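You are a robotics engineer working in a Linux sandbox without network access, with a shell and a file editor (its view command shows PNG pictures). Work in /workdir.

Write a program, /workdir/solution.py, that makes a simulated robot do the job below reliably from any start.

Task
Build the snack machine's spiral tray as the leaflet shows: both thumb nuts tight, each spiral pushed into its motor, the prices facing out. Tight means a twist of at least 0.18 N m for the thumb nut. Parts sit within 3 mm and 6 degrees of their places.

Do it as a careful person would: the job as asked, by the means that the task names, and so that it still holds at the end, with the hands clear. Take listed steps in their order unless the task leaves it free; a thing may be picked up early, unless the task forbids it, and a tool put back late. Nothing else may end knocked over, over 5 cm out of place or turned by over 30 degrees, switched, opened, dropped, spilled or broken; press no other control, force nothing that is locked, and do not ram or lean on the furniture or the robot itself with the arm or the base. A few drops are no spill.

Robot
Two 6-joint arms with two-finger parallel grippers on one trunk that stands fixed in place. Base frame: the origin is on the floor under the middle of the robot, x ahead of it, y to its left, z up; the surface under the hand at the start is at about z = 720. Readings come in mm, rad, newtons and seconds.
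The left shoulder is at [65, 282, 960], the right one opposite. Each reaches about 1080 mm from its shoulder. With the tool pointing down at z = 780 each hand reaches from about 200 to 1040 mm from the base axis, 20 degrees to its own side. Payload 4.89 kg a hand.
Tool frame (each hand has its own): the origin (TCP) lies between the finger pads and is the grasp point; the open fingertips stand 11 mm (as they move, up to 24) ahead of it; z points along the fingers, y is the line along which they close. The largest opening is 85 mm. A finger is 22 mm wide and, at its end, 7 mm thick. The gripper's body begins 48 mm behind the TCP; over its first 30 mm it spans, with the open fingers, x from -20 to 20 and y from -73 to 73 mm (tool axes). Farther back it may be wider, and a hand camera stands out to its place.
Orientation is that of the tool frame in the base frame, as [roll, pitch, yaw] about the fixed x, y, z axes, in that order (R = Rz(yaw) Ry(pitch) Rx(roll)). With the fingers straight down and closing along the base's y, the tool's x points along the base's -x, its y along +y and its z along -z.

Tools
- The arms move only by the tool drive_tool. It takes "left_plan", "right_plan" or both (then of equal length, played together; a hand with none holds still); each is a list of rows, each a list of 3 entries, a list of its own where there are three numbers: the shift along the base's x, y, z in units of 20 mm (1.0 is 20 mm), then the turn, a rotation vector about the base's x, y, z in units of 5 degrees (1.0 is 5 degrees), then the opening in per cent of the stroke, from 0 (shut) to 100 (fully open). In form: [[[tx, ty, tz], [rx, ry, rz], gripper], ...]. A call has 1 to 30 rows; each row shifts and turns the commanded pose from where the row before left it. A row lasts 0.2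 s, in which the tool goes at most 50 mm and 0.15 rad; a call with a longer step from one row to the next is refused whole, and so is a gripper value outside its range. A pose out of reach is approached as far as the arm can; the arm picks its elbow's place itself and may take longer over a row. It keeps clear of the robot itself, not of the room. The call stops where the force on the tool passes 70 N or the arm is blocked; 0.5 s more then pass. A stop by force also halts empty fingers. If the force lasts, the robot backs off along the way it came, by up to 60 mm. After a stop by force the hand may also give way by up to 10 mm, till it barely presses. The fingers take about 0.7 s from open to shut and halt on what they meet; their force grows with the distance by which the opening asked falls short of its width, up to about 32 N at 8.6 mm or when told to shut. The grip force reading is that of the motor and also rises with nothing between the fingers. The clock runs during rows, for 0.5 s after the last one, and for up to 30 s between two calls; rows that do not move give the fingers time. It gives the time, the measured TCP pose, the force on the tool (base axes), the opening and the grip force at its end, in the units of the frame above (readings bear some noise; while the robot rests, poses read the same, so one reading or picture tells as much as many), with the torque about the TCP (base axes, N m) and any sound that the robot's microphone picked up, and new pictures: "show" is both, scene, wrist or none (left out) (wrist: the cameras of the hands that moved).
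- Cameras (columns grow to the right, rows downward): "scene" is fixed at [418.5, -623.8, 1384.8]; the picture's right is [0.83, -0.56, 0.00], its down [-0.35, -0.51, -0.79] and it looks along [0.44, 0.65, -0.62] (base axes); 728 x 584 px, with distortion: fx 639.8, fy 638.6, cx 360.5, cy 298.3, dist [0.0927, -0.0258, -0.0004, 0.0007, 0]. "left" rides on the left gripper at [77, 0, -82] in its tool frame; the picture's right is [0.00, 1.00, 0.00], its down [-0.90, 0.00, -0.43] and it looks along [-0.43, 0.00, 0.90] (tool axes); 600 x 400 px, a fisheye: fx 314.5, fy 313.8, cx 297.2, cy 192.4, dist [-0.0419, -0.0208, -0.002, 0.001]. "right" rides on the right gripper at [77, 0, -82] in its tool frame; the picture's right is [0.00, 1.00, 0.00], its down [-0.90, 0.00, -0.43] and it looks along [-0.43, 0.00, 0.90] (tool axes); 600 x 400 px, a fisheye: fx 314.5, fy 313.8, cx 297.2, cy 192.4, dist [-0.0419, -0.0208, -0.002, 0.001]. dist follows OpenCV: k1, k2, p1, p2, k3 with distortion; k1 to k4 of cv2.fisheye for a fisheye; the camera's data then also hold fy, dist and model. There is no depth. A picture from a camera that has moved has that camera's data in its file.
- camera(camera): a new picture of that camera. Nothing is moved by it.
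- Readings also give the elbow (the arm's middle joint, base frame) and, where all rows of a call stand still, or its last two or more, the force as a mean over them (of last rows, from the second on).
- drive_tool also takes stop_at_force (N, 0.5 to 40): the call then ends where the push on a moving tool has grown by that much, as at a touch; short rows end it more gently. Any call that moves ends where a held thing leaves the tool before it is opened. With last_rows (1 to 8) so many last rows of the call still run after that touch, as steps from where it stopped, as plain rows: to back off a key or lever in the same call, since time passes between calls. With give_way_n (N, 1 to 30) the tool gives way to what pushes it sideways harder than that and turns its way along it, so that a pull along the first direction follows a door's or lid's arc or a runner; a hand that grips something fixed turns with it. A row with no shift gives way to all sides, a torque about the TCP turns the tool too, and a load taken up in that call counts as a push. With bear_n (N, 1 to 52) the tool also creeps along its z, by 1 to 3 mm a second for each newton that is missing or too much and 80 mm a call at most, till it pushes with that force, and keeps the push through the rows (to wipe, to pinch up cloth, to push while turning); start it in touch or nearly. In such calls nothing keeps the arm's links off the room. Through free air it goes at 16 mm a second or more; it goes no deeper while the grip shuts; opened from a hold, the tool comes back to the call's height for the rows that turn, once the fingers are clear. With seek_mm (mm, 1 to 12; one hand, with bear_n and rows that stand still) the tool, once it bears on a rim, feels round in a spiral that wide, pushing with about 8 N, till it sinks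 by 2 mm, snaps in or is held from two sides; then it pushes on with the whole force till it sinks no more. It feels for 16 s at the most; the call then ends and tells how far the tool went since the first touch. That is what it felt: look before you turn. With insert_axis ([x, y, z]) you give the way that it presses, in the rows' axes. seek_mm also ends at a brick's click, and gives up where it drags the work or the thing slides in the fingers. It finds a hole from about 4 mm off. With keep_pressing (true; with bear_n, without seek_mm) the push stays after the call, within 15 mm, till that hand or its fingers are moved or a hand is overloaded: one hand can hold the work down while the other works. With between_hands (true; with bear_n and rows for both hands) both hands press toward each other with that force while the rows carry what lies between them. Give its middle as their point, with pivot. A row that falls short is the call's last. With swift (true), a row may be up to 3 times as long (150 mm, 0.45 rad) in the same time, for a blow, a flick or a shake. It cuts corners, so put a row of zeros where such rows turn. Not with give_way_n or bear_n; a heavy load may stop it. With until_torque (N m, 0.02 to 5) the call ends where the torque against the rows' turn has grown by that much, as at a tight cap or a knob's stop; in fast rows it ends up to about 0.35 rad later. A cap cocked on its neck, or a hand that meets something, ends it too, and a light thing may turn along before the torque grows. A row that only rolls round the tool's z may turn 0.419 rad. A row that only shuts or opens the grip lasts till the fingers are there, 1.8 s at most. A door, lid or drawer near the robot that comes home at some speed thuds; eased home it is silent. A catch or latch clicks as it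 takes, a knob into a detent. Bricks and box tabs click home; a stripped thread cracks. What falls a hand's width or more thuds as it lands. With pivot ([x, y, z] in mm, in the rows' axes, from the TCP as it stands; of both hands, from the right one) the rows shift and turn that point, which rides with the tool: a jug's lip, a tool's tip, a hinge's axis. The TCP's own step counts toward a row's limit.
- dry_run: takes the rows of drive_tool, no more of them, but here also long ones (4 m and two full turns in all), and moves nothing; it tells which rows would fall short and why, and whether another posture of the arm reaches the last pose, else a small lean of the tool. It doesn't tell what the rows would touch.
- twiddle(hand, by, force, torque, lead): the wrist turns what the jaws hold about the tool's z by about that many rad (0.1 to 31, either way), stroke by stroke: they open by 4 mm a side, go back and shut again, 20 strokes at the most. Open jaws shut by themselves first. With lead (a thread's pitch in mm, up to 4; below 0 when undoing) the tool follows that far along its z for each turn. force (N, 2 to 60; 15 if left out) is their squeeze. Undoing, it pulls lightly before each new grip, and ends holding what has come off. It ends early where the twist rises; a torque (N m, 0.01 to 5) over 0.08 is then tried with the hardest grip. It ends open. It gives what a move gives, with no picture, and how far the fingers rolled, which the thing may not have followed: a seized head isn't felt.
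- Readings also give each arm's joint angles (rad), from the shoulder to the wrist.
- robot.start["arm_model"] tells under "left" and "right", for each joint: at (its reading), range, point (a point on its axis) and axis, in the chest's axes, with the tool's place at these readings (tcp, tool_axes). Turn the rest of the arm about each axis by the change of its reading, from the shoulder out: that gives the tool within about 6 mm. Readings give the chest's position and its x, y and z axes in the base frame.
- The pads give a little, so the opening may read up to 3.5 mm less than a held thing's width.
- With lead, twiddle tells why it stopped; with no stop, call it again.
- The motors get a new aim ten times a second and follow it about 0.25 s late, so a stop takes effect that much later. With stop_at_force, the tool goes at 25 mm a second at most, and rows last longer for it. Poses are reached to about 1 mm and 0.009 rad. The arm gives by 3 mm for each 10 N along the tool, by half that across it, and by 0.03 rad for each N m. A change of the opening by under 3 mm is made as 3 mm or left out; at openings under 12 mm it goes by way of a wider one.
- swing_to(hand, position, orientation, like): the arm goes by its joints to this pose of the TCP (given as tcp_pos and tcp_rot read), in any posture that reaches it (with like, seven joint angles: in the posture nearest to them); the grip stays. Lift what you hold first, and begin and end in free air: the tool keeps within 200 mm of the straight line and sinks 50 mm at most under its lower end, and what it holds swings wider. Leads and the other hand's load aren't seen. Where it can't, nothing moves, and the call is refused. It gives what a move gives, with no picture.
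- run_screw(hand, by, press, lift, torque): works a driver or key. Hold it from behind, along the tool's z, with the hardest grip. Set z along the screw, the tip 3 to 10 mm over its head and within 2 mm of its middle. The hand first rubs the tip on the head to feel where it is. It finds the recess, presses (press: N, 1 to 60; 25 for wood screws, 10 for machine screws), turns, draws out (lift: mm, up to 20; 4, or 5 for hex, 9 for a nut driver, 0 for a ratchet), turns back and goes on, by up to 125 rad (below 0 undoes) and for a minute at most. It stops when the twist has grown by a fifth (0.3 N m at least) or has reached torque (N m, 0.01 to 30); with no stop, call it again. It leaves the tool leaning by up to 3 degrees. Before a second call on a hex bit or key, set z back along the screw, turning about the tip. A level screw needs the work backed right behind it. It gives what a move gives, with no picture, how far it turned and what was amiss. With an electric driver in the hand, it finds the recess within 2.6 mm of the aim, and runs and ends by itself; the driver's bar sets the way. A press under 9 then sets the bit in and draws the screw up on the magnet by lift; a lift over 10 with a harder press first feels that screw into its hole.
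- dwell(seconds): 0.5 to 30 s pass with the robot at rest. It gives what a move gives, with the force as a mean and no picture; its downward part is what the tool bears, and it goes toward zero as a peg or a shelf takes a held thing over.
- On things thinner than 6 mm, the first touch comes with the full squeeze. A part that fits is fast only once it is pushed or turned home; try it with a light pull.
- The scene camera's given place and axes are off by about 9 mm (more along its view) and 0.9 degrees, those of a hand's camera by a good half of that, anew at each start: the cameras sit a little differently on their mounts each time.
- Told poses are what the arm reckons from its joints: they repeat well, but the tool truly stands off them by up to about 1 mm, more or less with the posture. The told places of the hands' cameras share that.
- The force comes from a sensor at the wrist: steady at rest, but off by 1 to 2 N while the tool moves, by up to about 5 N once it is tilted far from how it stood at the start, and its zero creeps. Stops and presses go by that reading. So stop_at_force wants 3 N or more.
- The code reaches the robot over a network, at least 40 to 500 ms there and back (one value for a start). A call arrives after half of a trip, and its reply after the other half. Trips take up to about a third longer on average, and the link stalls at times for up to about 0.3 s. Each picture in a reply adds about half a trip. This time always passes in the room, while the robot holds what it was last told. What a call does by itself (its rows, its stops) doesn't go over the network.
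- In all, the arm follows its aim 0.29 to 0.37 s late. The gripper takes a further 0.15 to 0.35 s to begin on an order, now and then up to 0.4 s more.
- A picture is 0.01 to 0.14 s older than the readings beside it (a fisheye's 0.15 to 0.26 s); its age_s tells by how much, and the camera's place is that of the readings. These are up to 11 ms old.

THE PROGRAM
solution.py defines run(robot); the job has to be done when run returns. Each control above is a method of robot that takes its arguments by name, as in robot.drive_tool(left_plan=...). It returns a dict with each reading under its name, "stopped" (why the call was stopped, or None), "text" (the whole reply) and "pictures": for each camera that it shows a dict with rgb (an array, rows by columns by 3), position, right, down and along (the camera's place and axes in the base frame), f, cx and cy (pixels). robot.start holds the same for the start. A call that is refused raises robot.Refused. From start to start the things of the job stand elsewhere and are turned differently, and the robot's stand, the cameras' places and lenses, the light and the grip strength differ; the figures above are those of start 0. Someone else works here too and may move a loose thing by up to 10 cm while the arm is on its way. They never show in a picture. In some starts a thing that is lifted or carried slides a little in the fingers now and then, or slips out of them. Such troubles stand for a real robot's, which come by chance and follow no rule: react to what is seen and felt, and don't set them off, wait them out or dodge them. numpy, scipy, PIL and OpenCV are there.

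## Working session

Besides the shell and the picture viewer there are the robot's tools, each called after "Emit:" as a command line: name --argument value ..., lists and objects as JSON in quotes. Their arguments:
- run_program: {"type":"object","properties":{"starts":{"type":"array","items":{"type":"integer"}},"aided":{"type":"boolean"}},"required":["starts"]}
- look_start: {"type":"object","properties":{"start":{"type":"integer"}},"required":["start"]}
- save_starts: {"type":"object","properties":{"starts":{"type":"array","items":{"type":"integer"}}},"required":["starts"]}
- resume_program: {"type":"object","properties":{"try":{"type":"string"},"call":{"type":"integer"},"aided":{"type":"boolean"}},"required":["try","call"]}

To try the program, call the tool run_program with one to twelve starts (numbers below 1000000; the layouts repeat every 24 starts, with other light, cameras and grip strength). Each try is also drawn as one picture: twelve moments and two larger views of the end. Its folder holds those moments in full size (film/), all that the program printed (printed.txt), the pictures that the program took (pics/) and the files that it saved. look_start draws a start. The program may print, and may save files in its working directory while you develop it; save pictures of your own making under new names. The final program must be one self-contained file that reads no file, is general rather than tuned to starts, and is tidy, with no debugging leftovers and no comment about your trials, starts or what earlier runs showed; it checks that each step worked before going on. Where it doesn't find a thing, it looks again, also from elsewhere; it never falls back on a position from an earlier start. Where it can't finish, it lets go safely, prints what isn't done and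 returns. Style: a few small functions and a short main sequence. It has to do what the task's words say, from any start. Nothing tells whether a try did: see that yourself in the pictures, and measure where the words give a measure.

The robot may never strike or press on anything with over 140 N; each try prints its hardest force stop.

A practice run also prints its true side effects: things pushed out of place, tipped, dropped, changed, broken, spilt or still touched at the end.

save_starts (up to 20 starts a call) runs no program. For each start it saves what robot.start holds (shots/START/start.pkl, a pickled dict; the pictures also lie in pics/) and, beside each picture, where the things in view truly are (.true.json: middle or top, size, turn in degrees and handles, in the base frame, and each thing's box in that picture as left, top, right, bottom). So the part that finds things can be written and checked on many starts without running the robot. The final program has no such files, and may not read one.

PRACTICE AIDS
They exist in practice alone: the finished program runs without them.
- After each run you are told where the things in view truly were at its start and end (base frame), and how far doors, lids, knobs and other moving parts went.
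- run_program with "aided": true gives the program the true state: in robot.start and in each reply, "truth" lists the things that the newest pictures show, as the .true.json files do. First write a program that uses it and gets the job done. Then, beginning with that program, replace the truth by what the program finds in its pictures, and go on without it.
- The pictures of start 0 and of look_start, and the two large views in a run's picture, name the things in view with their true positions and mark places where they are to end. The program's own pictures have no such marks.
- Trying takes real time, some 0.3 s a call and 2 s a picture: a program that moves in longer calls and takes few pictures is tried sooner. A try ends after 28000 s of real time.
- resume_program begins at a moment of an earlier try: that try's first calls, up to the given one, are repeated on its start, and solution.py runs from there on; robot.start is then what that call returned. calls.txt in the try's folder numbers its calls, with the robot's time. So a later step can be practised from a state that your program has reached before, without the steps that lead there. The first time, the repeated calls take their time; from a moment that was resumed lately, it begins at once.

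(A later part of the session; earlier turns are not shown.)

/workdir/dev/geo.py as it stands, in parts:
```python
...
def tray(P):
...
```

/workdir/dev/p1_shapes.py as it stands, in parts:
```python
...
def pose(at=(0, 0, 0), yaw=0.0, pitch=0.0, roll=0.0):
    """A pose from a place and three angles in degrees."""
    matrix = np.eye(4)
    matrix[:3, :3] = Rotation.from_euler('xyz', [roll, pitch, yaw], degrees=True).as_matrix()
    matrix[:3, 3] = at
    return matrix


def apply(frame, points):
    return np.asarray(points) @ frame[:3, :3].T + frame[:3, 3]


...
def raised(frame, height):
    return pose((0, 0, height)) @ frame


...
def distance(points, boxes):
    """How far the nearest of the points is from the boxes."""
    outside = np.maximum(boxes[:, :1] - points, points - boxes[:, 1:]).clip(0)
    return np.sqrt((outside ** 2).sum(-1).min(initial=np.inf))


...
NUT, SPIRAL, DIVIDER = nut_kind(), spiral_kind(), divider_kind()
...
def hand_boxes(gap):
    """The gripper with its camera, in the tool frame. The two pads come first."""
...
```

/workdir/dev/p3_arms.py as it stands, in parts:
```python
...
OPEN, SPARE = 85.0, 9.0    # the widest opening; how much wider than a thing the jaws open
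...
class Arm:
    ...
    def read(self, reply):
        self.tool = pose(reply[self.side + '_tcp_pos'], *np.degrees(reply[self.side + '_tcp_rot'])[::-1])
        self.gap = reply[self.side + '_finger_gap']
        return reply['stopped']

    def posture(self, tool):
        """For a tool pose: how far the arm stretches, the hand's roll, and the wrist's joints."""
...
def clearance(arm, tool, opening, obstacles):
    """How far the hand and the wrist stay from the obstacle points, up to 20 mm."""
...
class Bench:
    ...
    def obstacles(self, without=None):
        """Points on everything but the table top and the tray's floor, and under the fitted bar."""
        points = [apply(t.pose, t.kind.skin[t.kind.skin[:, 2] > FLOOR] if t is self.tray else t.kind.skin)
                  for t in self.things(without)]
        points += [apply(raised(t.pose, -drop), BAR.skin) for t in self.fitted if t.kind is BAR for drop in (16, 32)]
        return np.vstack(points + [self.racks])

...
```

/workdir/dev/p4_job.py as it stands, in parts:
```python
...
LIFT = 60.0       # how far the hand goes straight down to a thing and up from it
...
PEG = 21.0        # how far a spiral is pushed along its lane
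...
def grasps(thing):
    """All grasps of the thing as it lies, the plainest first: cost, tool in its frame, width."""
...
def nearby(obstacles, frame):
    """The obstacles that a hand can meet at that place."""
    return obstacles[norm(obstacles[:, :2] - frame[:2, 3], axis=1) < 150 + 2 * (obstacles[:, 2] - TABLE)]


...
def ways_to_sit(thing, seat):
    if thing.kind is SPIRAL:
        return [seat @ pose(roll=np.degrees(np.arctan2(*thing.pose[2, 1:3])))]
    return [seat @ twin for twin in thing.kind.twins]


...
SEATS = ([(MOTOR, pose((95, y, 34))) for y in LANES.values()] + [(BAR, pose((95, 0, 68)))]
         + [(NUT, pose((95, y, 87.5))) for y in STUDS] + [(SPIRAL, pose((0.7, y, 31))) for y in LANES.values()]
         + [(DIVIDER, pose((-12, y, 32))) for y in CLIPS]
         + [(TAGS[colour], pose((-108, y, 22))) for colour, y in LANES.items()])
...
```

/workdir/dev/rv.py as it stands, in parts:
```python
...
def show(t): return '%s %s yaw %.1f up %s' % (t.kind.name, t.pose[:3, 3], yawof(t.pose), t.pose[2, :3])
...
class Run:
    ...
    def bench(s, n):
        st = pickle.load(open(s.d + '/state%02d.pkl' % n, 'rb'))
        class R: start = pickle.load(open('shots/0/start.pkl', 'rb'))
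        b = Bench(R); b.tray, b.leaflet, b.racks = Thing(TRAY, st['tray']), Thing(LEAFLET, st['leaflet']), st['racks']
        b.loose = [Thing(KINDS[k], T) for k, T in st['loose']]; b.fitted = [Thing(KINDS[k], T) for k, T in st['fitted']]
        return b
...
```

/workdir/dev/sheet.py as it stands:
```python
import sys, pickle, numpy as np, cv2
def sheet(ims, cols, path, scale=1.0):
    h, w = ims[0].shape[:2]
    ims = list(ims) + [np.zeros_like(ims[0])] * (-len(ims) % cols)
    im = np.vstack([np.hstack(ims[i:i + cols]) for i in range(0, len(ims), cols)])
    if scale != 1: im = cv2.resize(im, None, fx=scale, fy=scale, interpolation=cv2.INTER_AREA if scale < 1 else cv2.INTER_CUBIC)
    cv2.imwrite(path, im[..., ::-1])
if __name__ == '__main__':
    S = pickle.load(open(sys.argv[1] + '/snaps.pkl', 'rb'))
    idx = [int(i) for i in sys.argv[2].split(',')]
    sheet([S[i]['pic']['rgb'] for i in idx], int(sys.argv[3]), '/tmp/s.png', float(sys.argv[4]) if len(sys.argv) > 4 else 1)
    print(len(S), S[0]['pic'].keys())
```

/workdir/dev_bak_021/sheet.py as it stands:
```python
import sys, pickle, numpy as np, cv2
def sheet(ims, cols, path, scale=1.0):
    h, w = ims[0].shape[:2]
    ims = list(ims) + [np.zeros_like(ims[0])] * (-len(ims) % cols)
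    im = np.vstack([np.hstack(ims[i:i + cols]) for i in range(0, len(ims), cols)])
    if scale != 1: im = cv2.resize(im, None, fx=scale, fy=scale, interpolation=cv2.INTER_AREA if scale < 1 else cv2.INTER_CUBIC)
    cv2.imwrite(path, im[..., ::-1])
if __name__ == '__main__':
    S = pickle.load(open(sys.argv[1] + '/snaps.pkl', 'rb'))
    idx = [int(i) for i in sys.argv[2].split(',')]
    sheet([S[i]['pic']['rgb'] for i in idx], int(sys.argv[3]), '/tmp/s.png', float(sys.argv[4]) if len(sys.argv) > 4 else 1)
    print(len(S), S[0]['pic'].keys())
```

```bash
cd /workdir; cat dev/log.py dev/build.sh dev/resume.sh dev/rv.py dev/sub.py; ls runs | tail -30; nproc; free -g
```

```text
# ---- dev logging
import time as _time, pickle as _pickle, traceback as _tb
np.set_printoptions(precision=1, suppress=True, linewidth=200)
_state = dict(t=0.0, calls=-2, pics=0)
def _yaw(T): return round(float(np.degrees(np.arctan2(T[1, 0], T[0, 0]))), 1)
def _d(o): return o * [1, 1, 1, 57.3, 57.3, 57.3]
def _s(v):
    if isinstance(v, Thing): return '%s%s y%.1f up%.2f' % (v.kind.name, v.pose[:3, 3], _yaw(v.pose), v.pose[2, 2])
    if isinstance(v, Kind): return v.name
    if isinstance(v, Hop): return 'hop %.1f %s' % (v.cost, v.arm and '%s w%d goal%s y%d' % (v.arm.side, v.width, v.goal[:3, 3], _yaw(v.goal)))
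    if isinstance(v, np.ndarray) and v.shape == (4, 4): return str(v[:3, 3])
    if isinstance(v, float): return '%.2f' % v
    if isinstance(v, (tuple, list)): return '(' + ', '.join(_s(x) for x in v) + ')'
    if isinstance(v, (Bench, Shot, Overview)): return ''
    if isinstance(v, Arm): return v.side[0]
    return str(v)
def _log(*a): print('%4d c%d p%d' % (_state['t'], _state['calls'], _state['pics']), *a, flush=True)
def _wrap(owner, name, text):
    g = globals(); f = getattr(owner, name) if owner else g[name]
    def w(*a, **k):
        t0 = _time.process_time(); r = f(*a, **k); dt = _time.process_time() - t0
        s = text(r, *a, **k)
        if s is not None: _log(name, s, '[%.0fs]' % dt if dt > 3 else '')
        return r
    setattr(owner, name, w) if owner else g.__setitem__(name, w)
def _read(r, arm, reply):
    _state['t'] = reply['time_s']; arm.F = np.array(reply[arm.side + '_contact_force']); arm.M = np.array(reply[arm.side + '_moment']); _state['calls'] += 1
    x = [l for l in reply['text'].split('\n') if not l.startswith(('left', 'right', 'chest', 'time_s', 'stopped')) and l.strip()] if _state['t'] else []
    if x or r and 'as much as was asked' not in r: return '%s %s' % ((r or '')[:90], ' | '.join(x)[:200])
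def _shoot(r, arm): _state['pics'] += 1; _state['calls'] += 1; _SH.append((_state['calls'], r.camera, r.told, arm.tool, arm.gap, arm.side))
_SH = []
_wrap(Arm, 'read', _read); _wrap(Arm, 'shoot', _shoot)
_wrap(Arm, 'settle', lambda r, a, g: '%s err %s' % (g[:3, 3], _d(offset(g, a.tool))))
_wrap(Arm, 'feel', lambda r, a, s, f, *_, **k: '%s left %.1f F %s M %s gap %.1f' % (s, r, a.F, a.M * 100, a.gap))
_wrap(Arm, 'seek', lambda r, a: '%s F %s' % (a.tool[:3, 3], a.F))
_wrap(Arm, 'jaws', lambda r, a, o: 'gap %.1f F %s' % (a.gap, a.F) if o == 0 else None)
_wrap(None, 'calibrate', lambda r, s, t: '%d shots mount %s res %.2f' % (len(s), _d(offset(UPRIGHT, r[0])), r[2]))
_wrap(Bench, 'survey', lambda r, b, *a: '\n    ' + '\n    '.join(_s(t) for t in b.things() if t not in b.fitted))
_wrap(None, 'plan', lambda r, b, t, s, o, stops=None: None if stops is not None else _s(r) + (' tilt %.0f at %s' % (np.degrees(np.arccos(-(t.pose @ r.grasp)[2, 2] * .99999)), r.grasp[:3, 3]) if r.arm else ''))
_wrap(None, 'free_shift', lambda r, b: str(r))
_ident, _fit, _judge = identify, fit, judge
import sys as _sys
def identify(*a):
    r = _ident(*a)
    if _sys._getframe(1).f_code.co_name == 'examine': _log('examine', _s(r), 'moved', _d(offset(a[1].pose, r[0].pose)))
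    return r
def judge(*a, **k):
    r = _judge(*a, **k)
    if _sys._getframe(1).f_code.co_name in ('pick', 'inspect'): _log(a[1].kind.name, 'above %.2f' % r[1], _d(offset(a[1].pose, r[0].pose)))
    return r
_notes = []
def fit(*a, **k):
    r = _fit(*a, **k); f = _sys._getframe(1); n = f.f_code.co_name
    if n == '<listcomp>': n = f.f_back.f_code.co_name
    if n in ('sight', 'follow_tray'):
        o = offset(a[1].pose, r[0].pose); ax = k.get('axes', AXES)
        _notes.append('%s %.2f %s' % (a[1].kind.name[:3], r[1], _d(np.r_[o[:3] @ ax, o[3:] @ ax])))
    return r
def _flush(r, *a):
    s = '; '.join(_notes if len(_notes) < 5 else _notes[:2] + ['..%d..' % len(_notes)] + _notes[-1:]); _notes.clear(); return s
_wrap(None, 'sight', _flush)
_ft = Bench.follow_tray
def _follow(b, shots, held=()):
    try: return _ft(b, shots, held)
    finally:
        if not held: _log('tray', _flush(0), _s(b.tray))
Bench.follow_tray = _follow
_install = install
def install(bench, kind, seat, **k):
    _log('=== install', kind.name, seat[:3, 3])
    _pickle.dump(dict(calls=_state['calls'], mounts=[a.mount for a in bench.arms], racks=bench.racks, tray=bench.tray.pose, leaflet=bench.leaflet.pose,
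        loose=[(t.kind.name, t.pose) for t in bench.loose], fitted=[(t.kind.name, t.pose) for t in bench.fitted]), open('state%02d.pkl' % len(bench.fitted), 'wb'))
    return _install(bench, kind, seat, **k)
_run = run
def run(robot):
    try: _run(robot)
    finally: _pickle.dump(_SH, open('shots.pkl', 'wb'))
#!/bin/bash
cd /workdir; cat dev/p1_shapes.py dev/p2_vision.py dev/p3_arms.py dev/p4_job.py > solution.py
[ "$1" = final ] || cat dev/log.py "$@" >> solution.py
python -c "import solution"
#!/bin/bash
# usage: dev/resume.sh runs/016_start0 05 [extra files] -> builds solution.py that goes on from that state; prints the call number
cd /workdir; python - "$1" "$2" <<'P'
import sys, pickle, base64
st = pickle.load(open('%s/state%s.pkl' % tuple(sys.argv[1:3]), 'rb'))
if '016_start0' in sys.argv[1]: st['calls'] -= 2
open('/tmp/resume.py', 'w').write('''
import base64 as _b
_ST = _pickle.loads(_b.b64decode(%r))
_state['calls'] = _ST['calls'] - 2
def prepare(b):
    K = {k.name: k for k in PARTS}
    b.tray, b.leaflet, b.racks = Thing(TRAY, _ST['tray']), Thing(LEAFLET, _ST['leaflet']), _ST['racks']
    b.loose = [Thing(K[k], T) for k, T in _ST['loose']]; b.fitted = [Thing(K[k], T) for k, T in _ST['fitted']]
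    for t, (k, s) in zip(b.fitted, SEATS):
        if k not in (NUT, SPIRAL): t.pose = b.tray.pose @ s
    for a, m in zip(b.arms, _ST['mounts']): a.mount = m
''' % base64.b64encode(pickle.dumps(st)))
print('call', st['calls'])
P
shift; shift; dev/build.sh /tmp/resume.py "$@"
import sys, glob, pickle, json, time, os, copy
sys.path.insert(0, 'dev')
exec(''.join(open('dev/%s.py' % f).read() for f in ('p1_shapes', 'p2_vision', 'p3_arms', 'p4_job')))
from sheet import sheet
np.set_printoptions(precision=2, suppress=True, linewidth=170)
KINDS = {k.name: k for k in [TRAY, LEAFLET, MOTOR, BAR, NUT, SPIRAL, DIVIDER, *TAGS.values()]}
def yawof(T): return np.degrees(np.arctan2(T[1, 0], T[0, 0]))
def show(t): return '%s %s yaw %.1f up %s' % (t.kind.name, t.pose[:3, 3], yawof(t.pose), t.pose[2, :3])
def deg(o): return o * [1, 1, 1, 57.3, 57.3, 57.3]
class Run:
    def __init__(s, d):
        s.d = d if '/' in d else glob.glob('runs/' + d + '*')[0]; s.S = pickle.load(open(s.d + '/shots.pkl', 'rb'))
        s.files = sorted((f for f in glob.glob(s.d + '/pics/*.png') if not os.path.basename(f).startswith('000')), key=lambda f: int(os.path.basename(f).split('_')[0]))[-len(s.S):]
        s.states = sorted(glob.glob(s.d + '/state*.pkl')); s.mounts = pickle.load(open(s.states[-1], 'rb'))['mounts']
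    def shot(s, p):
        c, cam, told, tool, gap, side = s.S[p - 1]; f = s.files[p - 1]; J = json.load(open(f[:-3] + 'json'))
        J['rgb'] = cv2.imread(f)[..., ::-1].copy(); sh = Shot(J, tool, gap, s.mounts[side == 'right']); sh.raw, sh.side, sh.gap, sh.J = J['rgb'], side, gap, J
        return sh
    def bench(s, n):
        st = pickle.load(open(s.d + '/state%02d.pkl' % n, 'rb'))
        class R: start = pickle.load(open('shots/0/start.pkl', 'rb'))
        b = Bench(R); b.tray, b.leaflet, b.racks = Thing(TRAY, st['tray']), Thing(LEAFLET, st['leaflet']), st['racks']
        b.loose = [Thing(KINDS[k], T) for k, T in st['loose']]; b.fitted = [Thing(KINDS[k], T) for k, T in st['fitted']]
        return b
def draw(shot, things, k=1.5, others=()):
    im = cv2.resize(shot.raw, None, fx=k, fy=k, interpolation=cv2.INTER_CUBIC)
    for t in things:
        e = t.kind.edges; P = shot.shows(t, e[:, :3], e[:, 6:12], [o for o in things + list(others) if o is not t])[1]
        for q in (shot.project(P) + .5) * k - .5: cv2.circle(im, tuple(np.round(q * 16).astype(int)), 12, (255, 0, 255), -1, cv2.LINE_AA, 4)
    return im
def crop(shot, things, at, r=60, k=3, others=()):
    return cv2.getRectSubPix(draw(shot, things, k, others), (int(2 * r * k), int(2 * r * k)), tuple((shot.project(np.array(at, float)[None])[0] + .5) * k - .5))
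p1,p2,p3,p4='dev/p1_shapes.py','dev/p2_vision.py','dev/p3_arms.py','dev/p4_job.py'
def sub(f,a,b,n=1):
    s=open(f).read(); assert s.count(a)>=1,(f,a); open(f,'w').write(s.replace(a,b,n))
010_start0
011_start0
012_start0
013_start0
014_start0
015_start0
016_start0
017_start0
018_start0
019_start0
020_start1
020_start10
020_start13
020_start19
020_start4
020_start9
021_start1
021_start10
021_start13
021_start19
021_start4
021_start9
022_start26
022_start27
022_start29
022_start31
022_start32
022_start35
022_start38
022_start9
2
               total        used        free      shared  buff/cache   available
Mem:               3           0           3           0           0           3
Swap:              0           0           0
```

```bash
cd /workdir; for s in 29 31 35; do echo == $s; grep -n -i "trouble\|plan\|not done" runs/022_start$s/printed.txt | cut -c1-170 | tail -22; done
```

```text
== 29
154: 606 c290 p89 plan hop 0.9 right w28 goal[  95.  -112.5   34. ] y0 tilt 0 at [-0.1  0.1 25.6] 
168: 662 c318 p96 plan hop 1.2 left w30 goal[95.  0. 68.] y0 tilt 0 at [-0.  -0.1 20.3] 
181: 719 c346 p103 plan hop 1.1 left w28 goal[95.  75.  87.5] y45 tilt 15 at [-3.1  3.1 22. ] 
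201: 950 c387 p112 plan hop 2.5 right w28 goal[ 95.  -75.   87.5] y45 tilt 28 at [-9.   0.  22.4] 
221:1181 c426 p121 plan hop 1.9 left w50 goal[  0.7 112.5  31. ] y0 tilt 15 at [57.   2.1 16.7] 
235:1237 c458 p128 plan hop 1.9 left w50 goal[ 0.7 37.5 31. ] y0 tilt 15 at [57.   2.4 16.6] 
249:1305 c492 p135 plan hop 1.9 left w50 goal[  0.7 -37.5  31. ] y0 tilt 15 at [57.   1.6 16.7] 
263:1366 c521 p142 plan hop inf None 
264:Trouble: there is no spiral that can be brought to its place.
279:1444 c559 p159 plan hop inf None 
280:Trouble: there is no spiral that can be brought to its place.
295:1522 c597 p176 plan hop inf None 
296:Trouble: there is no spiral that can be brought to its place.
311:1599 c635 p193 plan hop inf None 
312:Trouble: there is no spiral that can be brought to its place.
327:1678 c673 p210 plan hop inf None 
328:Trouble: there is no spiral that can be brought to its place.
343:1756 c711 p227 plan hop inf None 
344:Trouble: there is no spiral that can be brought to its place.
359:1833 c749 p244 plan hop inf None 
360:Trouble: there is no spiral that can be brought to its place.
361:Not done: the same step failed again and again. Still to fit: spiral, divider, divider, divider, blue tag, purple tag, orange tag, green tag
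== 31
124: 570 c253 p70 plan hop 1.8 right w28 goal[95.  75.  87.5] y0 tilt 28 at [-6.4 -6.3 22.4] 
144: 825 c293 p79 plan hop 1.0 right w28 goal[ 95.  -75.   87.5] y45 tilt 0 at [-0. -0. 20.] 
164:1070 c332 p88 plan hop 1.9 left w50 goal[  0.7 112.5  31. ] y0 tilt 15 at [57.   2.6 16.5] 
178:1134 c364 p95 plan hop 1.8 left w50 goal[ 0.7 37.5 31. ] y0 tilt 15 at [56.8  3.5 17. ] 
192:1203 c396 p102 plan hop 1.8 left w50 goal[  0.7 -37.5  31. ] y0 tilt 15 at [56.8  3.8 17. ] 
199:Trouble: the left arm did not arrive (stopped in row 5 (left hand): the held thing left the tool; the commanded pose is now the measured one).
215:1297 c443 p120 plan hop 1.7 left w50 goal[  0.7 -37.5  31. ] y0 tilt 15 at [56.6  0.1 18. ] 
229:1361 c470 p127 plan hop inf None 
230:Trouble: there is no spiral that can be brought to its place.
245:1461 c509 p144 plan hop inf None 
246:Trouble: there is no spiral that can be brought to its place.
261:1563 c549 p161 plan hop inf None 
262:Trouble: there is no spiral that can be brought to its place.
277:1662 c588 p178 plan hop inf None 
278:Trouble: there is no spiral that can be brought to its place.
293:1763 c627 p195 plan hop inf None 
294:Trouble: there is no spiral that can be brought to its place.
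309:1864 c667 p212 plan hop inf None 
310:Trouble: there is no spiral that can be brought to its place.
325:1963 c706 p229 plan hop inf None 
326:Trouble: there is no spiral that can be brought to its place.
327:Not done: the same step failed again and again. Still to fit: spiral, divider, divider, divider, blue tag, purple tag, orange tag, green tag
== 35
86: 414 c168 p51 plan hop 0.9 right w28 goal[  95.  -112.5   34. ] y0 tilt 0 at [-0.  -0.  25.5] 
100: 481 c195 p58 plan hop 1.5 left w30 goal[95.  0. 68.] y0 tilt 0 at [-0.   0.  19.9] 
113: 553 c227 p65 plan hop 1.7 left w28 goal[95.  75.  87.5] y0 tilt 15 at [-4.4  0.  22. ] 
133: 812 c272 p74 plan hop 0.9 left w28 goal[ 95.  -75.   87.5] y45 tilt 0 at [-0.  0. 20.] 
153:1065 c313 p83 plan hop 1.9 left w50 goal[  0.7 112.5  31. ] y0 tilt 15 at [57.   2.5 16.7] 
167:1139 c345 p90 plan hop 1.9 left w50 goal[ 0.7 37.5 31. ] y0 tilt 15 at [57.   2.3 16.7] 
181:1210 c375 p97 plan hop 1.8 left w50 goal[  0.7 -37.5  31. ] y0 tilt 15 at [56.9  4.1 16.8] 
195:1275 c403 p104 plan hop inf None 
196:Trouble: there is no spiral that can be brought to its place.
211:1353 c439 p121 plan hop inf None 
212:Trouble: there is no spiral that can be brought to its place.
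227:1432 c475 p138 plan hop inf None 
228:Trouble: there is no spiral that can be brought to its place.
243:1511 c511 p155 plan hop inf None 
244:Trouble: there is no spiral that can be brought to its place.
259:1590 c547 p172 plan hop inf None 
260:Trouble: there is no spiral that can be brought to its place.
275:1669 c583 p189 plan hop inf None 
276:Trouble: there is no spiral that can be brought to its place.
291:1747 c619 p206 plan hop inf None 
292:Trouble: there is no spiral that can be brought to its place.
293:Not done: the same step failed again and again. Still to fit: spiral, divider, divider, divider, blue tag, purple tag, orange tag, green tag
```

```bash
cd /workdir; cat > dev/t_far.py <<'E'
exec(open('dev/rv.py').read())
for s in (29,31,35):
    R=Run('022_start%d'%s); b=R.bench(10)
    print('==',s, show(b.tray), show(b.leaflet))
    for t in b.loose: print('   ',show(t))
    t=[t for t in b.loose if t.kind is SPIRAL][0]
    obs=b.obstacles(t); here=nearby(obs,t.pose)
    seat=SEATS[10][1]
    for plain,g,w in grasps(t):
        tool=t.pose@g
        a=b.arms[0]
        if plain>4.7 or abs(plain-round(plain))>9: continue
        st,roll,_=a.posture(tool)
        way=ways_to_sit(t,seat)[0]
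        out=[]
        for goal in (way, pose(-PEG*X)@way):
          for aa in b.arms[:1]:
            T=b.tray.pose@goal@g; out.append('%.0f r%.1f c%.1f'%(*aa.posture(T)[:2],clearance(aa,T,w+SPARE,nearby(obs,T))))
        if st<830: print('%.1f'%plain, g[:3,3], 'z',tool[:3,2],'stretch %.0f %.0f roll %.1f clr %.1f'%(st,a.posture(raised(tool,LIFT))[0],roll,clearance(a,tool,w+SPARE,here)),'self %.1f'%distance(apply(inv(g), t.kind.skin), hand_boxes(w)[6:]), out)
E
python dev/t_far.py
```

```text
== 29 tray [701.65 197.72 720.29] yaw -3.5 up [-0. -0.  1.] leaflet [983.35 163.25 719.02] yaw 2.1 up [-0.02 -0.    1.  ]
    divider [ 690.55 -151.13  753.09] yaw 81.3 up [ 0. -0.  1.]
    divider [ 656.03 -145.83  753.11] yaw 81.3 up [ 0. -0.  1.]
    divider [ 621.49 -140.37  752.95] yaw 81.3 up [0. 0. 1.]
    blue tag [899.45 -42.79 743.24] yaw -4.7 up [-0.  0.  1.]
    purple tag [ 931.29 -135.69  743.05] yaw -4.9 up [ 0. -0.  1.]
    orange tag [ 891.57 -132.25  743.21] yaw -4.4 up [-0.  0.  1.]
    green tag [938.87 -46.36 743.22] yaw -4.7 up [0. 0. 1.]
    spiral [989.56 526.5  750.76] yaw -89.0 up [-0.    0.14  0.99]
0.0 [61.5   2.12 14.7 ] z [ 0.  0. -1.] stretch 823 829 roll -1.7 clr 10.5 self 34.8 ['665 r0.2 c0.0', '645 r0.2 c3.8']
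0.0 [61.5   2.12 14.7 ] z [ 0.  0. -1.] stretch 823 829 roll 1.4 clr 10.5 self 34.8 ['665 r-2.9 c0.0', '645 r-2.9 c3.8']
0.3 [66.05  2.42 16.82] z [-0.    0.26 -0.97] stretch 823 828 roll -1.7 clr 7.1 self 34.7 ['733 r0.2 c0.0', '713 r0.2 c0.0']
0.3 [56.95  2.42 16.82] z [ 0.   -0.26 -0.97] stretch 828 834 roll -1.8 clr 10.5 self 30.6 ['604 r0.2 c3.7', '584 r0.2 c4.0']
0.3 [56.95  2.42 16.82] z [ 0.   -0.26 -0.97] stretch 828 834 roll 1.3 clr 10.5 self 30.6 ['604 r-2.9 c3.7', '584 r-2.9 c4.0']
0.3 [66.05  2.42 16.82] z [-0.    0.26 -0.97] stretch 823 828 roll 1.5 clr 6.1 self 34.7 ['733 r-2.9 c0.0', '713 r-2.9 c0.0']
1.0 [61.5   2.55 17.67] z [ 0.  0. -1.] stretch 824 829 roll -1.7 clr 13.5 self 37.8 ['665 r0.2 c0.0', '645 r0.2 c4.4']
1.0 [70.84  2.51 17.4 ] z [-0.01  0.47 -0.88] stretch 827 830 roll -1.6 clr 0.0 self 36.0 ['794 r0.2 c0.0', '774 r0.2 c0.0']
1.0 [61.5   2.55 17.67] z [ 0.  0. -1.] stretch 824 829 roll 1.4 clr 13.5 self 37.8 ['665 r-2.9 c0.0', '645 r-2.9 c4.4']
1.0 [70.84  2.51 17.4 ] z [-0.01  0.47 -0.88] stretch 827 830 roll 1.5 clr 0.0 self 36.0 ['794 r-3.0 c0.0', '774 r-3.0 c0.0']
1.3 [66.85  2.85 19.79] z [-0.    0.26 -0.97] stretch 824 829 roll -1.7 clr 7.1 self 37.7 ['734 r0.2 c0.0', '714 r0.2 c1.4']
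1.3 [56.14  2.85 19.79] z [ 0.   -0.26 -0.97] stretch 828 834 roll -1.8 clr 13.5 self 33.6 ['603 r0.2 c4.4', '584 r0.2 c4.5']
1.3 [56.14  2.85 19.79] z [ 0.   -0.26 -0.97] stretch 828 834 roll 1.3 clr 13.5 self 33.6 ['603 r-2.9 c4.4', '584 r-2.9 c4.5']
1.3 [66.85  2.85 19.79] z [-0.    0.26 -0.97] stretch 824 829 roll 1.5 clr 8.0 self 37.7 ['734 r-2.9 c0.0', '714 r-2.9 c1.4']
2.0 [-20.     2.12  14.69] z [ 0.  0. -1.] stretch 830 835 roll -1.8 clr 10.5 self 34.8 ['589 r0.2 c4.0', '570 r0.3 c4.0']
2.0 [20.    2.12 14.7 ] z [ 0.  0. -1.] stretch 826 831 roll -1.8 clr 10.5 self 34.8 ['626 r0.2 c4.0', '607 r0.2 c4.0']
2.0 [72.43  2.94 20.37] z [-0.01  0.47 -0.88] stretch 827 831 roll -1.6 clr 0.0 self 39.3 ['796 r0.2 c0.0', '776 r0.2 c0.0']
2.0 [20.    2.12 14.7 ] z [ 0.  0. -1.] stretch 826 831 roll 1.4 clr 10.5 self 34.8 ['626 r-2.9 c4.0', '607 r-2.9 c4.0']
2.0 [-20.     2.12  14.69] z [ 0.  0. -1.] stretch 830 835 roll 1.3 clr 10.5 self 34.8 ['589 r-2.9 c4.0', '570 r-2.9 c4.0']
2.0 [72.43  2.94 20.37] z [-0.01  0.47 -0.88] stretch 827 831 roll 1.5 clr 0.0 self 39.3 ['796 r-3.0 c0.0', '776 r-3.0 c0.0']
2.3 [-15.45   2.42  16.81] z [-0.    0.26 -0.97] stretch 824 828 roll -1.8 clr 10.5 self 30.7 ['656 r0.2 c4.0', '637 r0.2 c4.0']
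2.3 [24.55  2.42 16.81] z [-0.    0.26 -0.97] stretch 823 828 roll -1.7 clr 10.5 self 30.7 ['694 r0.2 c4.0', '674 r0.2 c4.0']
2.3 [24.55  2.42 16.81] z [-0.    0.26 -0.97] stretch 823 828 roll 1.4 clr 10.5 self 30.7 ['694 r-2.9 c4.0', '674 r-2.9 c4.0']
2.3 [-15.45   2.42  16.81] z [-0.    0.26 -0.97] stretch 824 828 roll 1.4 clr 10.5 self 30.7 ['656 r-2.9 c4.0', '637 r-2.9 c4.0']
3.0 [-20.     2.54  17.66] z [ 0.  0. -1.] stretch 830 835 roll -1.8 clr 13.5 self 37.8 ['589 r0.2 c4.4', '570 r0.3 c4.4']
3.0 [20.    2.55 17.67] z [ 0.  0. -1.] stretch 826 832 roll -1.8 clr 13.5 self 37.8 ['626 r0.2 c4.4', '607 r0.2 c4.4']
3.0 [-10.66   2.51  17.39] z [-0.01  0.47 -0.88] stretch 822 825 roll -1.7 clr 10.3 self 23.7 ['717 r0.2 c4.0', '697 r0.2 c4.0']
3.0 [29.34  2.51 17.4 ] z [-0.01  0.47 -0.88] stretch 823 827 roll -1.7 clr 10.4 self 23.7 ['754 r0.2 c1.9', '735 r0.2 c4.0']
3.0 [20.    2.55 17.67] z [ 0.  0. -1.] stretch 826 832 roll 1.4 clr 13.5 self 37.8 ['626 r-2.9 c4.4', '607 r-2.9 c4.4']
3.0 [-20.     2.54  17.66] z [ 0.  0. -1.] stretch 830 835 roll 1.3 clr 13.5 self 37.8 ['589 r-2.9 c4.4', '570 r-2.9 c4.4']
3.0 [29.34  2.51 17.4 ] z [-0.01  0.47 -0.88] stretch 823 827 roll 1.5 clr 0.0 self 23.7 ['754 r-3.0 c1.9', '735 r-3.0 c2.6']
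3.0 [-10.66   2.51  17.39] z [-0.01  0.47 -0.88] stretch 822 825 roll 1.4 clr 10.3 self 23.7 ['717 r-3.0 c0.0', '697 r-3.0 c0.0']
3.3 [-14.65   2.85  19.78] z [-0.    0.26 -0.97] stretch 824 829 roll -1.8 clr 13.5 self 33.6 ['657 r0.2 c4.4', '638 r0.2 c4.4']
3.3 [25.35  2.85 19.78] z [-0.    0.26 -0.97] stretch 823 828 roll -1.7 clr 13.5 self 33.6 ['695 r0.2 c4.4', '675 r0.2 c4.4']
3.3 [25.35  2.85 19.78] z [-0.    0.26 -0.97] stretch 823 828 roll 1.4 clr 11.9 self 33.6 ['695 r-2.9 c4.4', '675 r-2.9 c4.4']
3.3 [-14.65   2.85  19.78] z [-0.    0.26 -0.97] stretch 824 829 roll 1.4 clr 13.5 self 33.6 ['657 r-2.9 c4.4', '638 r-2.9 c4.4']
3.8 [-6.57  2.45 17.02] z [-0.01  0.62 -0.79] stretch 823 825 roll -1.7 clr 10.2 self 16.6 ['762 r0.2 c0.0', '743 r0.2 c0.0']
3.8 [33.43  2.45 17.03] z [-0.01  0.62 -0.79] stretch 826 828 roll -1.6 clr 0.0 self 16.6 ['800 r0.1 c0.0', '780 r0.2 c0.0']
3.8 [33.43  2.45 17.03] z [-0.01  0.62 -0.79] stretch 826 828 roll 1.5 clr 0.0 self 16.6 ['800 r-3.0 c0.0', '780 r-3.0 c0.0']
3.8 [-6.57  2.45 17.02] z [-0.01  0.62 -0.79] stretch 823 825 roll 1.5 clr 6.8 self 16.6 ['762 r-3.0 c0.0', '743 r-3.0 c0.0']
4.0 [-9.07  2.93 20.36] z [-0.01  0.47 -0.88] stretch 822 826 roll -1.7 clr 13.3 self 26.6 ['718 r0.2 c4.4', '699 r0.2 c4.3']
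4.0 [30.93  2.93 20.36] z [-0.01  0.47 -0.88] stretch 824 827 roll -1.7 clr 13.0 self 26.6 ['756 r0.2 c1.9', '736 r0.2 c4.3']
4.0 [30.93  2.93 20.36] z [-0.01  0.47 -0.88] stretch 824 827 roll 1.5 clr 0.0 self 26.6 ['756 r-3.0 c1.9', '736 r-3.0 c4.3']
4.0 [-9.07  2.93 20.36] z [-0.01  0.47 -0.88] stretch 822 826 roll 1.4 clr 13.3 self 26.6 ['718 r-3.0 c0.0', '699 r-3.0 c0.0']
4.6 [-3.48  2.36 16.35] z [-0.01  0.71 -0.71] stretch 826 826 roll -1.7 clr 5.4 self 10.8 ['794 r0.1 c0.0', '774 r0.1 c0.0']
4.6 [36.52  2.36 16.36] z [-0.01  0.71 -0.71] stretch 830 830 roll -1.6 clr 0.0 self 11.9 ['832 r0.1 c0.0', '812 r0.1 c0.0']
4.6 [36.52  2.36 16.36] z [-0.01  0.71 -0.71] stretch 830 830 roll 1.5 clr 0.0 self 11.9 ['832 r-3.0 c0.0', '812 r-3.0 c0.0']
4.6 [-3.48  2.36 16.35] z [-0.01  0.71 -0.71] stretch 826 826 roll 1.5 clr 1.4 self 10.8 ['794 r-3.0 c0.0', '774 r-3.0 c0.0']
== 31 tray [698.36 164.94 719.83] yaw -2.6 up [ 0. -0.  1.] leaflet [942.93 207.33 718.17] yaw 0.2 up [-0.02  0.    1.  ]
    divider [ 663.62 -114.9   752.94] yaw 90.1 up [ 0. -0.  1.]
    divider [ 628.83 -114.81  752.96] yaw 90.2 up [0. 0. 1.]
    divider [ 594.03 -114.99  752.96] yaw 90.2 up [0. 0. 1.]
    blue tag [808.12 -55.3  743.54] yaw -0.8 up [-0.  0.  1.]
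    purple tag [ 846.08 -146.02  743.66] yaw -1.1 up [-0.  0.  1.]
    orange tag [ 806.24 -145.41  744.08] yaw -1.4 up [-0.  0.  1.]
    green tag [847.96 -56.13 743.21] yaw -1.1 up [0. 0. 1.]
    spiral [1061.49  517.06  744.3 ] yaw -156.4 up [0.01 0.15 0.99]
0.3 [66.17  2.53 16.33] z [ 0.24  0.1  -0.97] stretch 778 781 roll -2.9 clr 0.0 self 34.2 ['746 r0.2 c0.0', '727 r0.2 c0.0']
0.3 [66.17  2.53 16.33] z [ 0.24  0.1  -0.97] stretch 778 781 roll 0.2 clr 0.0 self 34.2 ['746 r-2.9 c0.0', '727 r-2.9 c0.0']
1.0 [70.96  2.61 16.88] z [ 0.43  0.19 -0.88] stretch 734 734 roll -2.9 clr 0.0 self 35.6 ['806 r0.2 c0.0', '786 r0.2 c0.0']
1.0 [70.96  2.61 16.88] z [ 0.43  0.19 -0.88] stretch 734 734 roll 0.2 clr 0.0 self 35.6 ['806 r-2.9 c0.0', '786 r-2.9 c0.0']
1.3 [66.99  2.99 19.29] z [ 0.24  0.1  -0.97] stretch 777 780 roll -2.9 clr 0.0 self 37.3 ['747 r0.2 c0.0', '728 r0.2 c0.4']
1.3 [66.99  2.99 19.29] z [ 0.24  0.1  -0.97] stretch 777 780 roll 0.2 clr 0.0 self 37.3 ['747 r-2.9 c0.0', '728 r-2.9 c0.4']
1.8 [75.05  2.55 16.48] z [ 0.56  0.25 -0.79] stretch 709 705 roll -3.0 clr 0.0 self 37.8 ['851 r0.2 c0.0', '832 r0.2 c0.0']
1.8 [75.05  2.55 16.48] z [ 0.56  0.25 -0.79] stretch 709 705 roll 0.2 clr 0.0 self 37.8 ['851 r-3.0 c0.0', '832 r-3.0 c0.0']
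2.0 [72.58  3.07 19.83] z [ 0.43  0.19 -0.88] stretch 732 732 roll -2.9 clr 0.0 self 38.9 ['808 r0.2 c0.0', '788 r0.2 c0.0']
2.0 [72.58  3.07 19.83] z [ 0.43  0.19 -0.88] stretch 732 732 roll 0.2 clr 0.0 self 38.9 ['808 r-2.9 c0.0', '788 r-2.9 c0.0']
2.3 [24.67  2.57 16.61] z [ 0.24  0.1  -0.97] stretch 817 820 roll -3.0 clr 5.1 self 30.3 ['708 r0.3 c4.0', '689 r0.3 c4.0']
2.3 [24.67  2.57 16.61] z [ 0.24  0.1  -0.97] stretch 817 820 roll 0.2 clr 5.1 self 30.3 ['708 r-2.9 c4.0', '689 r-2.9 c4.0']
2.6 [78.13  2.44 15.79] z [ 0.65  0.28 -0.71] stretch 697 691 roll -3.0 clr 0.0 self 40.0 ['882 r0.2 c0.0', '863 r0.2 c0.0']
2.6 [78.13  2.44 15.79] z [ 0.65  0.28 -0.71] stretch 697 691 roll 0.2 clr 0.0 self 40.0 ['882 r-3.0 c0.0', '863 r-3.0 c0.0']
2.8 [77.42  3.01 19.43] z [ 0.56  0.25 -0.79] stretch 706 703 roll -3.0 clr 0.0 self 41.5 ['854 r0.2 c0.0', '834 r0.2 c0.0']
2.8 [77.42  3.01 19.43] z [ 0.56  0.25 -0.79] stretch 706 703 roll 0.2 clr 0.0 self 41.5 ['854 r-3.0 c0.0', '834 r-3.0 c0.0']
3.0 [-10.54   2.7   17.44] z [ 0.43  0.19 -0.88] stretch 811 811 roll -3.0 clr 10.0 self 23.6 ['730 r0.2 c4.0', '711 r0.2 c4.0']
3.0 [29.46  2.66 17.16] z [ 0.43  0.19 -0.88] stretch 773 773 roll -3.0 clr 0.0 self 23.3 ['767 r0.2 c1.4', '748 r0.2 c4.0']
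3.0 [29.46  2.66 17.16] z [ 0.43  0.19 -0.88] stretch 773 773 roll 0.2 clr 0.0 self 23.3 ['767 r-2.9 c1.4', '748 r-2.9 c1.6']
3.0 [-10.54   2.7   17.44] z [ 0.43  0.19 -0.88] stretch 811 811 roll 0.2 clr 10.0 self 23.6 ['730 r-2.9 c0.0', '711 r-2.9 c0.0']
3.3 [25.49  3.03 19.57] z [ 0.24  0.1  -0.97] stretch 817 820 roll -2.9 clr 5.1 self 33.2 ['709 r0.3 c4.3', '690 r0.3 c4.3']
3.3 [25.49  3.03 19.57] z [ 0.24  0.1  -0.97] stretch 817 820 roll 0.2 clr 5.1 self 33.2 ['709 r-2.9 c4.3', '690 r-2.9 c4.3']
3.6 [81.15  2.9  18.73] z [ 0.65  0.28 -0.71] stretch 693 688 roll -3.0 clr 0.0 self 44.2 ['885 r0.2 c0.0', '866 r0.2 c0.0']
3.6 [81.15  2.9  18.73] z [ 0.65  0.28 -0.71] stretch 693 688 roll 0.2 clr 0.0 self 44.2 ['885 r-3.0 c0.0', '866 r-3.0 c0.0']
3.8 [-6.44  2.64 17.04] z [ 0.56  0.25 -0.79] stretch 785 782 roll -3.0 clr 5.7 self 16.4 ['775 r0.2 c0.0', '756 r0.2 c0.0']
3.8 [33.56  2.6  16.77] z [ 0.56  0.25 -0.79] stretch 747 744 roll -3.0 clr 0.0 self 16.1 ['812 r0.2 c0.0', '793 r0.2 c0.0']
3.8 [33.56  2.6  16.77] z [ 0.56  0.25 -0.79] stretch 747 744 roll 0.2 clr 0.0 self 16.1 ['812 r-3.0 c0.0', '793 r-3.0 c0.0']
3.8 [-6.44  2.64 17.04] z [ 0.56  0.25 -0.79] stretch 785 782 roll 0.2 clr 5.7 self 16.4 ['775 r-2.9 c0.0', '756 r-2.9 c0.0']
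4.0 [-8.92  3.16 20.39] z [ 0.43  0.19 -0.88] stretch 809 809 roll -3.0 clr 10.0 self 26.5 ['732 r0.2 c4.4', '713 r0.2 c4.3']
4.0 [31.08  3.11 20.11] z [ 0.43  0.19 -0.88] stretch 771 771 roll -3.0 clr 0.0 self 26.2 ['769 r0.2 c1.4', '750 r0.2 c4.2']
4.0 [31.08  3.11 20.11] z [ 0.43  0.19 -0.88] stretch 771 771 roll 0.2 clr 0.0 self 26.2 ['769 r-2.9 c1.4', '750 r-2.9 c4.2']
4.0 [-8.92  3.16 20.39] z [ 0.43  0.19 -0.88] stretch 809 809 roll 0.2 clr 10.0 self 26.5 ['732 r-2.9 c0.0', '713 r-2.9 c0.0']
4.6 [-3.37  2.53 16.35] z [ 0.65  0.28 -0.71] stretch 772 767 roll -3.0 clr 1.6 self 10.6 ['806 r0.2 c0.0', '786 r0.2 c0.0']
4.6 [36.63  2.49 16.07] z [ 0.65  0.28 -0.71] stretch 735 729 roll -3.0 clr 0.0 self 11.6 ['843 r0.2 c0.0', '824 r0.2 c0.0']
4.6 [36.63  2.49 16.07] z [ 0.65  0.28 -0.71] stretch 735 729 roll 0.2 clr 0.0 self 11.6 ['843 r-3.0 c0.0', '824 r-3.0 c0.0']
4.6 [-3.37  2.53 16.35] z [ 0.65  0.28 -0.71] stretch 772 767 roll 0.2 clr 1.6 self 10.6 ['806 r-3.0 c0.0', '786 r-3.0 c0.0']
== 35 tray [702.29 172.64 719.8 ] yaw 3.8 up [-0. -0.  1.] leaflet [1033.27  173.12  718.89] yaw -4.7 up [-0.   -0.01  1.  ]
    divider [ 735.88 -110.81  754.01] yaw 105.3 up [ 0. -0.  1.]
    divider [ 702.27 -119.7   753.95] yaw 105.3 up [0. 0. 1.]
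    divider [ 668.69 -128.95  753.76] yaw 105.2 up [ 0. -0.  1.]
    blue tag [910.28 -80.86 743.65] yaw 2.5 up [-0. -0.  1.]
    purple tag [ 953.93 -168.99  742.9 ] yaw 2.7 up [0. 0. 1.]
    orange tag [ 913.72 -170.65  743.38] yaw 2.1 up [-0.  0.  1.]
    green tag [950.28 -79.17 743.05] yaw 1.9 up [ 0. -0.  1.]
    spiral [981.64 531.82 750.52] yaw -86.6 up [0.   0.13 0.99]
0.0 [61.51  1.89 14.69] z [-0. -0. -1.] stretch 818 824 roll -1.7 clr 10.3 self 34.8 ['686 r0.4 c0.0', '668 r0.4 c3.7']
0.0 [61.51  1.89 14.69] z [-0. -0. -1.] stretch 818 824 roll 1.4 clr 10.3 self 34.8 ['686 r-2.8 c0.0', '668 r-2.8 c3.7']
0.3 [66.06  2.16 16.81] z [-0.02  0.26 -0.97] stretch 821 826 roll -1.6 clr 10.2 self 34.6 ['750 r0.3 c0.0', '731 r0.3 c0.0']
0.3 [56.96  2.16 16.81] z [ 0.02 -0.26 -0.97] stretch 821 826 roll -1.8 clr 10.2 self 30.6 ['630 r0.4 c3.7', '612 r0.4 c4.0']
0.3 [56.96  2.16 16.81] z [ 0.02 -0.26 -0.97] stretch 821 826 roll 1.4 clr 10.2 self 30.6 ['630 r-2.8 c3.7', '612 r-2.7 c4.0']
0.3 [66.06  2.16 16.81] z [-0.02  0.26 -0.97] stretch 821 826 roll 1.5 clr 10.2 self 34.6 ['750 r-2.8 c0.0', '731 r-2.8 c0.0']
1.0 [61.51  2.27 17.67] z [-0. -0. -1.] stretch 819 824 roll -1.7 clr 13.3 self 37.8 ['687 r0.4 c0.0', '668 r0.4 c4.4']
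1.0 [70.85  2.23 17.39] z [-0.03  0.47 -0.88] stretch 826 830 roll -1.6 clr 10.1 self 35.9 ['808 r0.3 c0.0', '789 r0.3 c0.0']
1.0 [52.17  2.24 17.4 ] z [ 0.03 -0.47 -0.88] stretch 826 831 roll -1.9 clr 10.1 self 16.4 ['590 r0.4 c3.5', '573 r0.4 c4.0']
1.0 [61.51  2.27 17.67] z [-0. -0. -1.] stretch 819 824 roll 1.4 clr 13.3 self 37.8 ['687 r-2.8 c0.0', '668 r-2.8 c4.4']
1.0 [52.17  2.24 17.4 ] z [ 0.03 -0.47 -0.88] stretch 826 831 roll 1.3 clr 10.1 self 23.7 ['590 r-2.8 c3.5', '573 r-2.7 c4.0']
1.0 [70.85  2.23 17.39] z [-0.03  0.47 -0.88] stretch 826 830 roll 1.6 clr 10.1 self 35.9 ['808 r-2.9 c0.0', '789 r-2.9 c0.0']
1.3 [66.86  2.54 19.79] z [-0.02  0.26 -0.97] stretch 821 826 roll -1.6 clr 13.3 self 37.7 ['751 r0.3 c0.0', '732 r0.3 c0.3']
1.3 [56.16  2.54 19.79] z [ 0.02 -0.26 -0.97] stretch 821 827 roll -1.8 clr 13.2 self 33.6 ['629 r0.4 c4.3', '611 r0.4 c4.4']
1.3 [56.16  2.54 19.79] z [ 0.02 -0.26 -0.97] stretch 821 827 roll 1.4 clr 13.2 self 33.6 ['629 r-2.8 c4.3', '611 r-2.7 c4.4']
1.3 [66.86  2.54 19.79] z [-0.02  0.26 -0.97] stretch 821 826 roll 1.5 clr 13.3 self 37.7 ['751 r-2.8 c0.0', '732 r-2.8 c0.3']
2.0 [-19.99   1.89  14.73] z [-0. -0. -1.] stretch 821 827 roll -1.8 clr 10.3 self 34.9 ['616 r0.4 c4.0', '599 r0.4 c4.0']
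2.0 [20.01  1.89 14.71] z [-0. -0. -1.] stretch 819 825 roll -1.8 clr 10.3 self 34.8 ['650 r0.4 c4.0', '632 r0.4 c4.0']
2.0 [72.45  2.62 20.37] z [-0.03  0.47 -0.88] stretch 826 830 roll -1.6 clr 13.1 self 39.3 ['810 r0.3 c0.0', '791 r0.3 c0.0']
2.0 [50.57  2.62 20.38] z [ 0.03 -0.47 -0.88] stretch 827 832 roll -1.9 clr 13.1 self 19.3 ['589 r0.4 c4.4', '571 r0.4 c4.6']
2.0 [20.01  1.89 14.71] z [-0. -0. -1.] stretch 819 825 roll 1.4 clr 10.3 self 34.8 ['650 r-2.8 c4.0', '632 r-2.8 c4.0']
2.0 [-19.99   1.89  14.73] z [-0. -0. -1.] stretch 821 827 roll 1.3 clr 10.3 self 34.9 ['616 r-2.7 c4.0', '599 r-2.7 c4.0']
2.0 [50.57  2.62 20.38] z [ 0.03 -0.47 -0.88] stretch 827 832 roll 1.3 clr 13.1 self 26.6 ['589 r-2.8 c4.4', '571 r-2.7 c4.6']
2.0 [72.45  2.62 20.37] z [-0.03  0.47 -0.88] stretch 826 830 roll 1.6 clr 13.1 self 39.3 ['810 r-2.9 c0.0', '791 r-2.9 c0.0']
2.3 [-15.44   2.17  16.85] z [-0.02  0.26 -0.97] stretch 818 823 roll -1.7 clr 10.2 self 30.7 ['678 r0.4 c4.0', '660 r0.4 c4.0']
2.3 [24.56  2.16 16.83] z [-0.02  0.26 -0.97] stretch 818 823 roll -1.7 clr 10.2 self 30.6 ['713 r0.3 c4.0', '695 r0.3 c4.0']
2.3 [-24.54   2.17  16.86] z [ 0.02 -0.26 -0.97] stretch 830 836 roll -1.9 clr 10.2 self 30.7 ['562 r0.4 c4.0', '544 r0.4 c4.0']
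2.3 [15.46  2.16 16.84] z [ 0.02 -0.26 -0.97] stretch 824 830 roll -1.8 clr 10.3 self 30.7 ['595 r0.4 c4.0', '577 r0.4 c4.0']
2.3 [15.46  2.16 16.84] z [ 0.02 -0.26 -0.97] stretch 824 830 roll 1.3 clr 10.3 self 30.7 ['595 r-2.7 c4.0', '577 r-2.7 c4.0']
2.3 [-24.54   2.17  16.86] z [ 0.02 -0.26 -0.97] stretch 830 836 roll 1.3 clr 10.2 self 30.7 ['562 r-2.7 c4.0', '544 r-2.7 c4.0']
2.3 [24.56  2.16 16.83] z [-0.02  0.26 -0.97] stretch 818 823 roll 1.5 clr 10.2 self 30.6 ['713 r-2.8 c4.0', '695 r-2.8 c4.0']
2.3 [-15.44   2.17  16.85] z [-0.02  0.26 -0.97] stretch 818 823 roll 1.4 clr 10.2 self 30.7 ['678 r-2.8 c4.0', '660 r-2.8 c4.0']
3.0 [-19.99   2.28  17.71] z [-0. -0. -1.] stretch 822 828 roll -1.8 clr 13.3 self 37.8 ['617 r0.4 c4.4', '599 r0.4 c4.4']
3.0 [20.01  2.27 17.69] z [-0. -0. -1.] stretch 819 825 roll -1.8 clr 13.3 self 37.8 ['651 r0.4 c4.4', '633 r0.4 c4.4']
3.0 [-10.65   2.24  17.43] z [-0.03  0.47 -0.88] stretch 818 822 roll -1.7 clr 10.1 self 23.7 ['735 r0.3 c4.0', '716 r0.3 c4.0']
3.0 [29.35  2.24 17.41] z [-0.03  0.47 -0.88] stretch 821 825 roll -1.6 clr 10.1 self 23.7 ['771 r0.3 c2.2', '752 r0.3 c4.0']
3.0 [20.01  2.27 17.69] z [-0. -0. -1.] stretch 819 825 roll 1.4 clr 13.3 self 37.8 ['651 r-2.8 c4.4', '633 r-2.8 c4.4']
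3.0 [-19.99   2.28  17.71] z [-0. -0. -1.] stretch 822 828 roll 1.3 clr 13.3 self 37.8 ['617 r-2.7 c4.4', '599 r-2.7 c4.4']
3.0 [29.35  2.24 17.41] z [-0.03  0.47 -0.88] stretch 821 825 roll 1.5 clr 10.1 self 23.7 ['771 r-2.9 c2.2', '752 r-2.8 c1.4']
3.0 [-10.65   2.24  17.43] z [-0.03  0.47 -0.88] stretch 818 822 roll 1.5 clr 10.1 self 23.7 ['735 r-2.8 c0.0', '716 r-2.8 c0.0']
3.3 [-14.64   2.55  19.83] z [-0.02  0.26 -0.97] stretch 818 823 roll -1.7 clr 13.2 self 33.6 ['679 r0.4 c4.4', '661 r0.4 c4.4']
3.3 [25.36  2.55 19.81] z [-0.02  0.26 -0.97] stretch 819 824 roll -1.7 clr 13.3 self 33.6 ['714 r0.3 c4.4', '696 r0.3 c4.4']
3.3 [14.66  2.55 19.81] z [ 0.02 -0.26 -0.97] stretch 825 831 roll -1.8 clr 13.2 self 33.6 ['594 r0.4 c4.5', '577 r0.4 c4.5']
3.3 [14.66  2.55 19.81] z [ 0.02 -0.26 -0.97] stretch 825 831 roll 1.3 clr 13.2 self 33.6 ['594 r-2.7 c4.5', '577 r-2.7 c4.5']
3.3 [25.36  2.55 19.81] z [-0.02  0.26 -0.97] stretch 819 824 roll 1.5 clr 13.3 self 33.6 ['714 r-2.8 c4.4', '696 r-2.8 c4.4']
3.3 [-14.64   2.55  19.83] z [-0.02  0.26 -0.97] stretch 818 823 roll 1.4 clr 13.2 self 33.6 ['679 r-2.8 c4.4', '661 r-2.8 c4.4']
3.8 [-6.55  2.19 17.06] z [-0.04  0.61 -0.79] stretch 821 823 roll -1.6 clr 9.9 self 16.6 ['778 r0.3 c0.0', '759 r0.3 c0.0']
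3.8 [33.45  2.19 17.04] z [-0.04  0.61 -0.79] stretch 826 828 roll -1.6 clr 9.9 self 16.5 ['814 r0.2 c0.0', '795 r0.3 c0.0']
3.8 [33.45  2.19 17.04] z [-0.04  0.61 -0.79] stretch 826 828 roll 1.6 clr 9.9 self 16.5 ['814 r-2.9 c0.0', '795 r-2.9 c0.0']
3.8 [-6.55  2.19 17.06] z [-0.04  0.61 -0.79] stretch 821 823 roll 1.5 clr 9.9 self 16.6 ['778 r-2.9 c0.0', '759 r-2.9 c0.0']
4.0 [-9.05  2.62 20.41] z [-0.03  0.47 -0.88] stretch 819 822 roll -1.7 clr 13.1 self 26.6 ['737 r0.3 c4.4', '718 r0.3 c4.3']
4.0 [30.95  2.62 20.39] z [-0.03  0.47 -0.88] stretch 822 825 roll -1.6 clr 13.1 self 26.6 ['772 r0.3 c2.2', '753 r0.3 c4.3']
4.0 [30.95  2.62 20.39] z [-0.03  0.47 -0.88] stretch 822 825 roll 1.5 clr 13.1 self 26.6 ['772 r-2.9 c2.2', '753 r-2.8 c4.3']
4.0 [-9.05  2.62 20.41] z [-0.03  0.47 -0.88] stretch 819 822 roll 1.5 clr 13.1 self 26.6 ['737 r-2.8 c0.0', '718 r-2.8 c0.0']
4.6 [-3.47  2.11 16.39] z [-0.04  0.71 -0.71] stretch 824 824 roll -1.6 clr 9.8 self 10.8 ['808 r0.2 c0.0', '789 r0.2 c0.0']
4.6 [36.53  2.1  16.36] z [-0.04  0.71 -0.71] stretch 830 830 roll -1.5 clr 9.8 self 11.9 ['844 r0.2 c0.0', '825 r0.2 c0.0']
4.6 [36.53  2.1  16.36] z [-0.04  0.71 -0.71] stretch 830 830 roll 1.6 clr 9.8 self 11.9 ['844 r-2.9 c0.0', '825 r-2.9 c0.0']
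4.6 [-3.47  2.11 16.39] z [-0.04  0.71 -0.71] stretch 824 824 roll 1.5 clr 9.8 self 10.8 ['808 r-2.9 c0.0', '789 r-2.9 c0.0']
```

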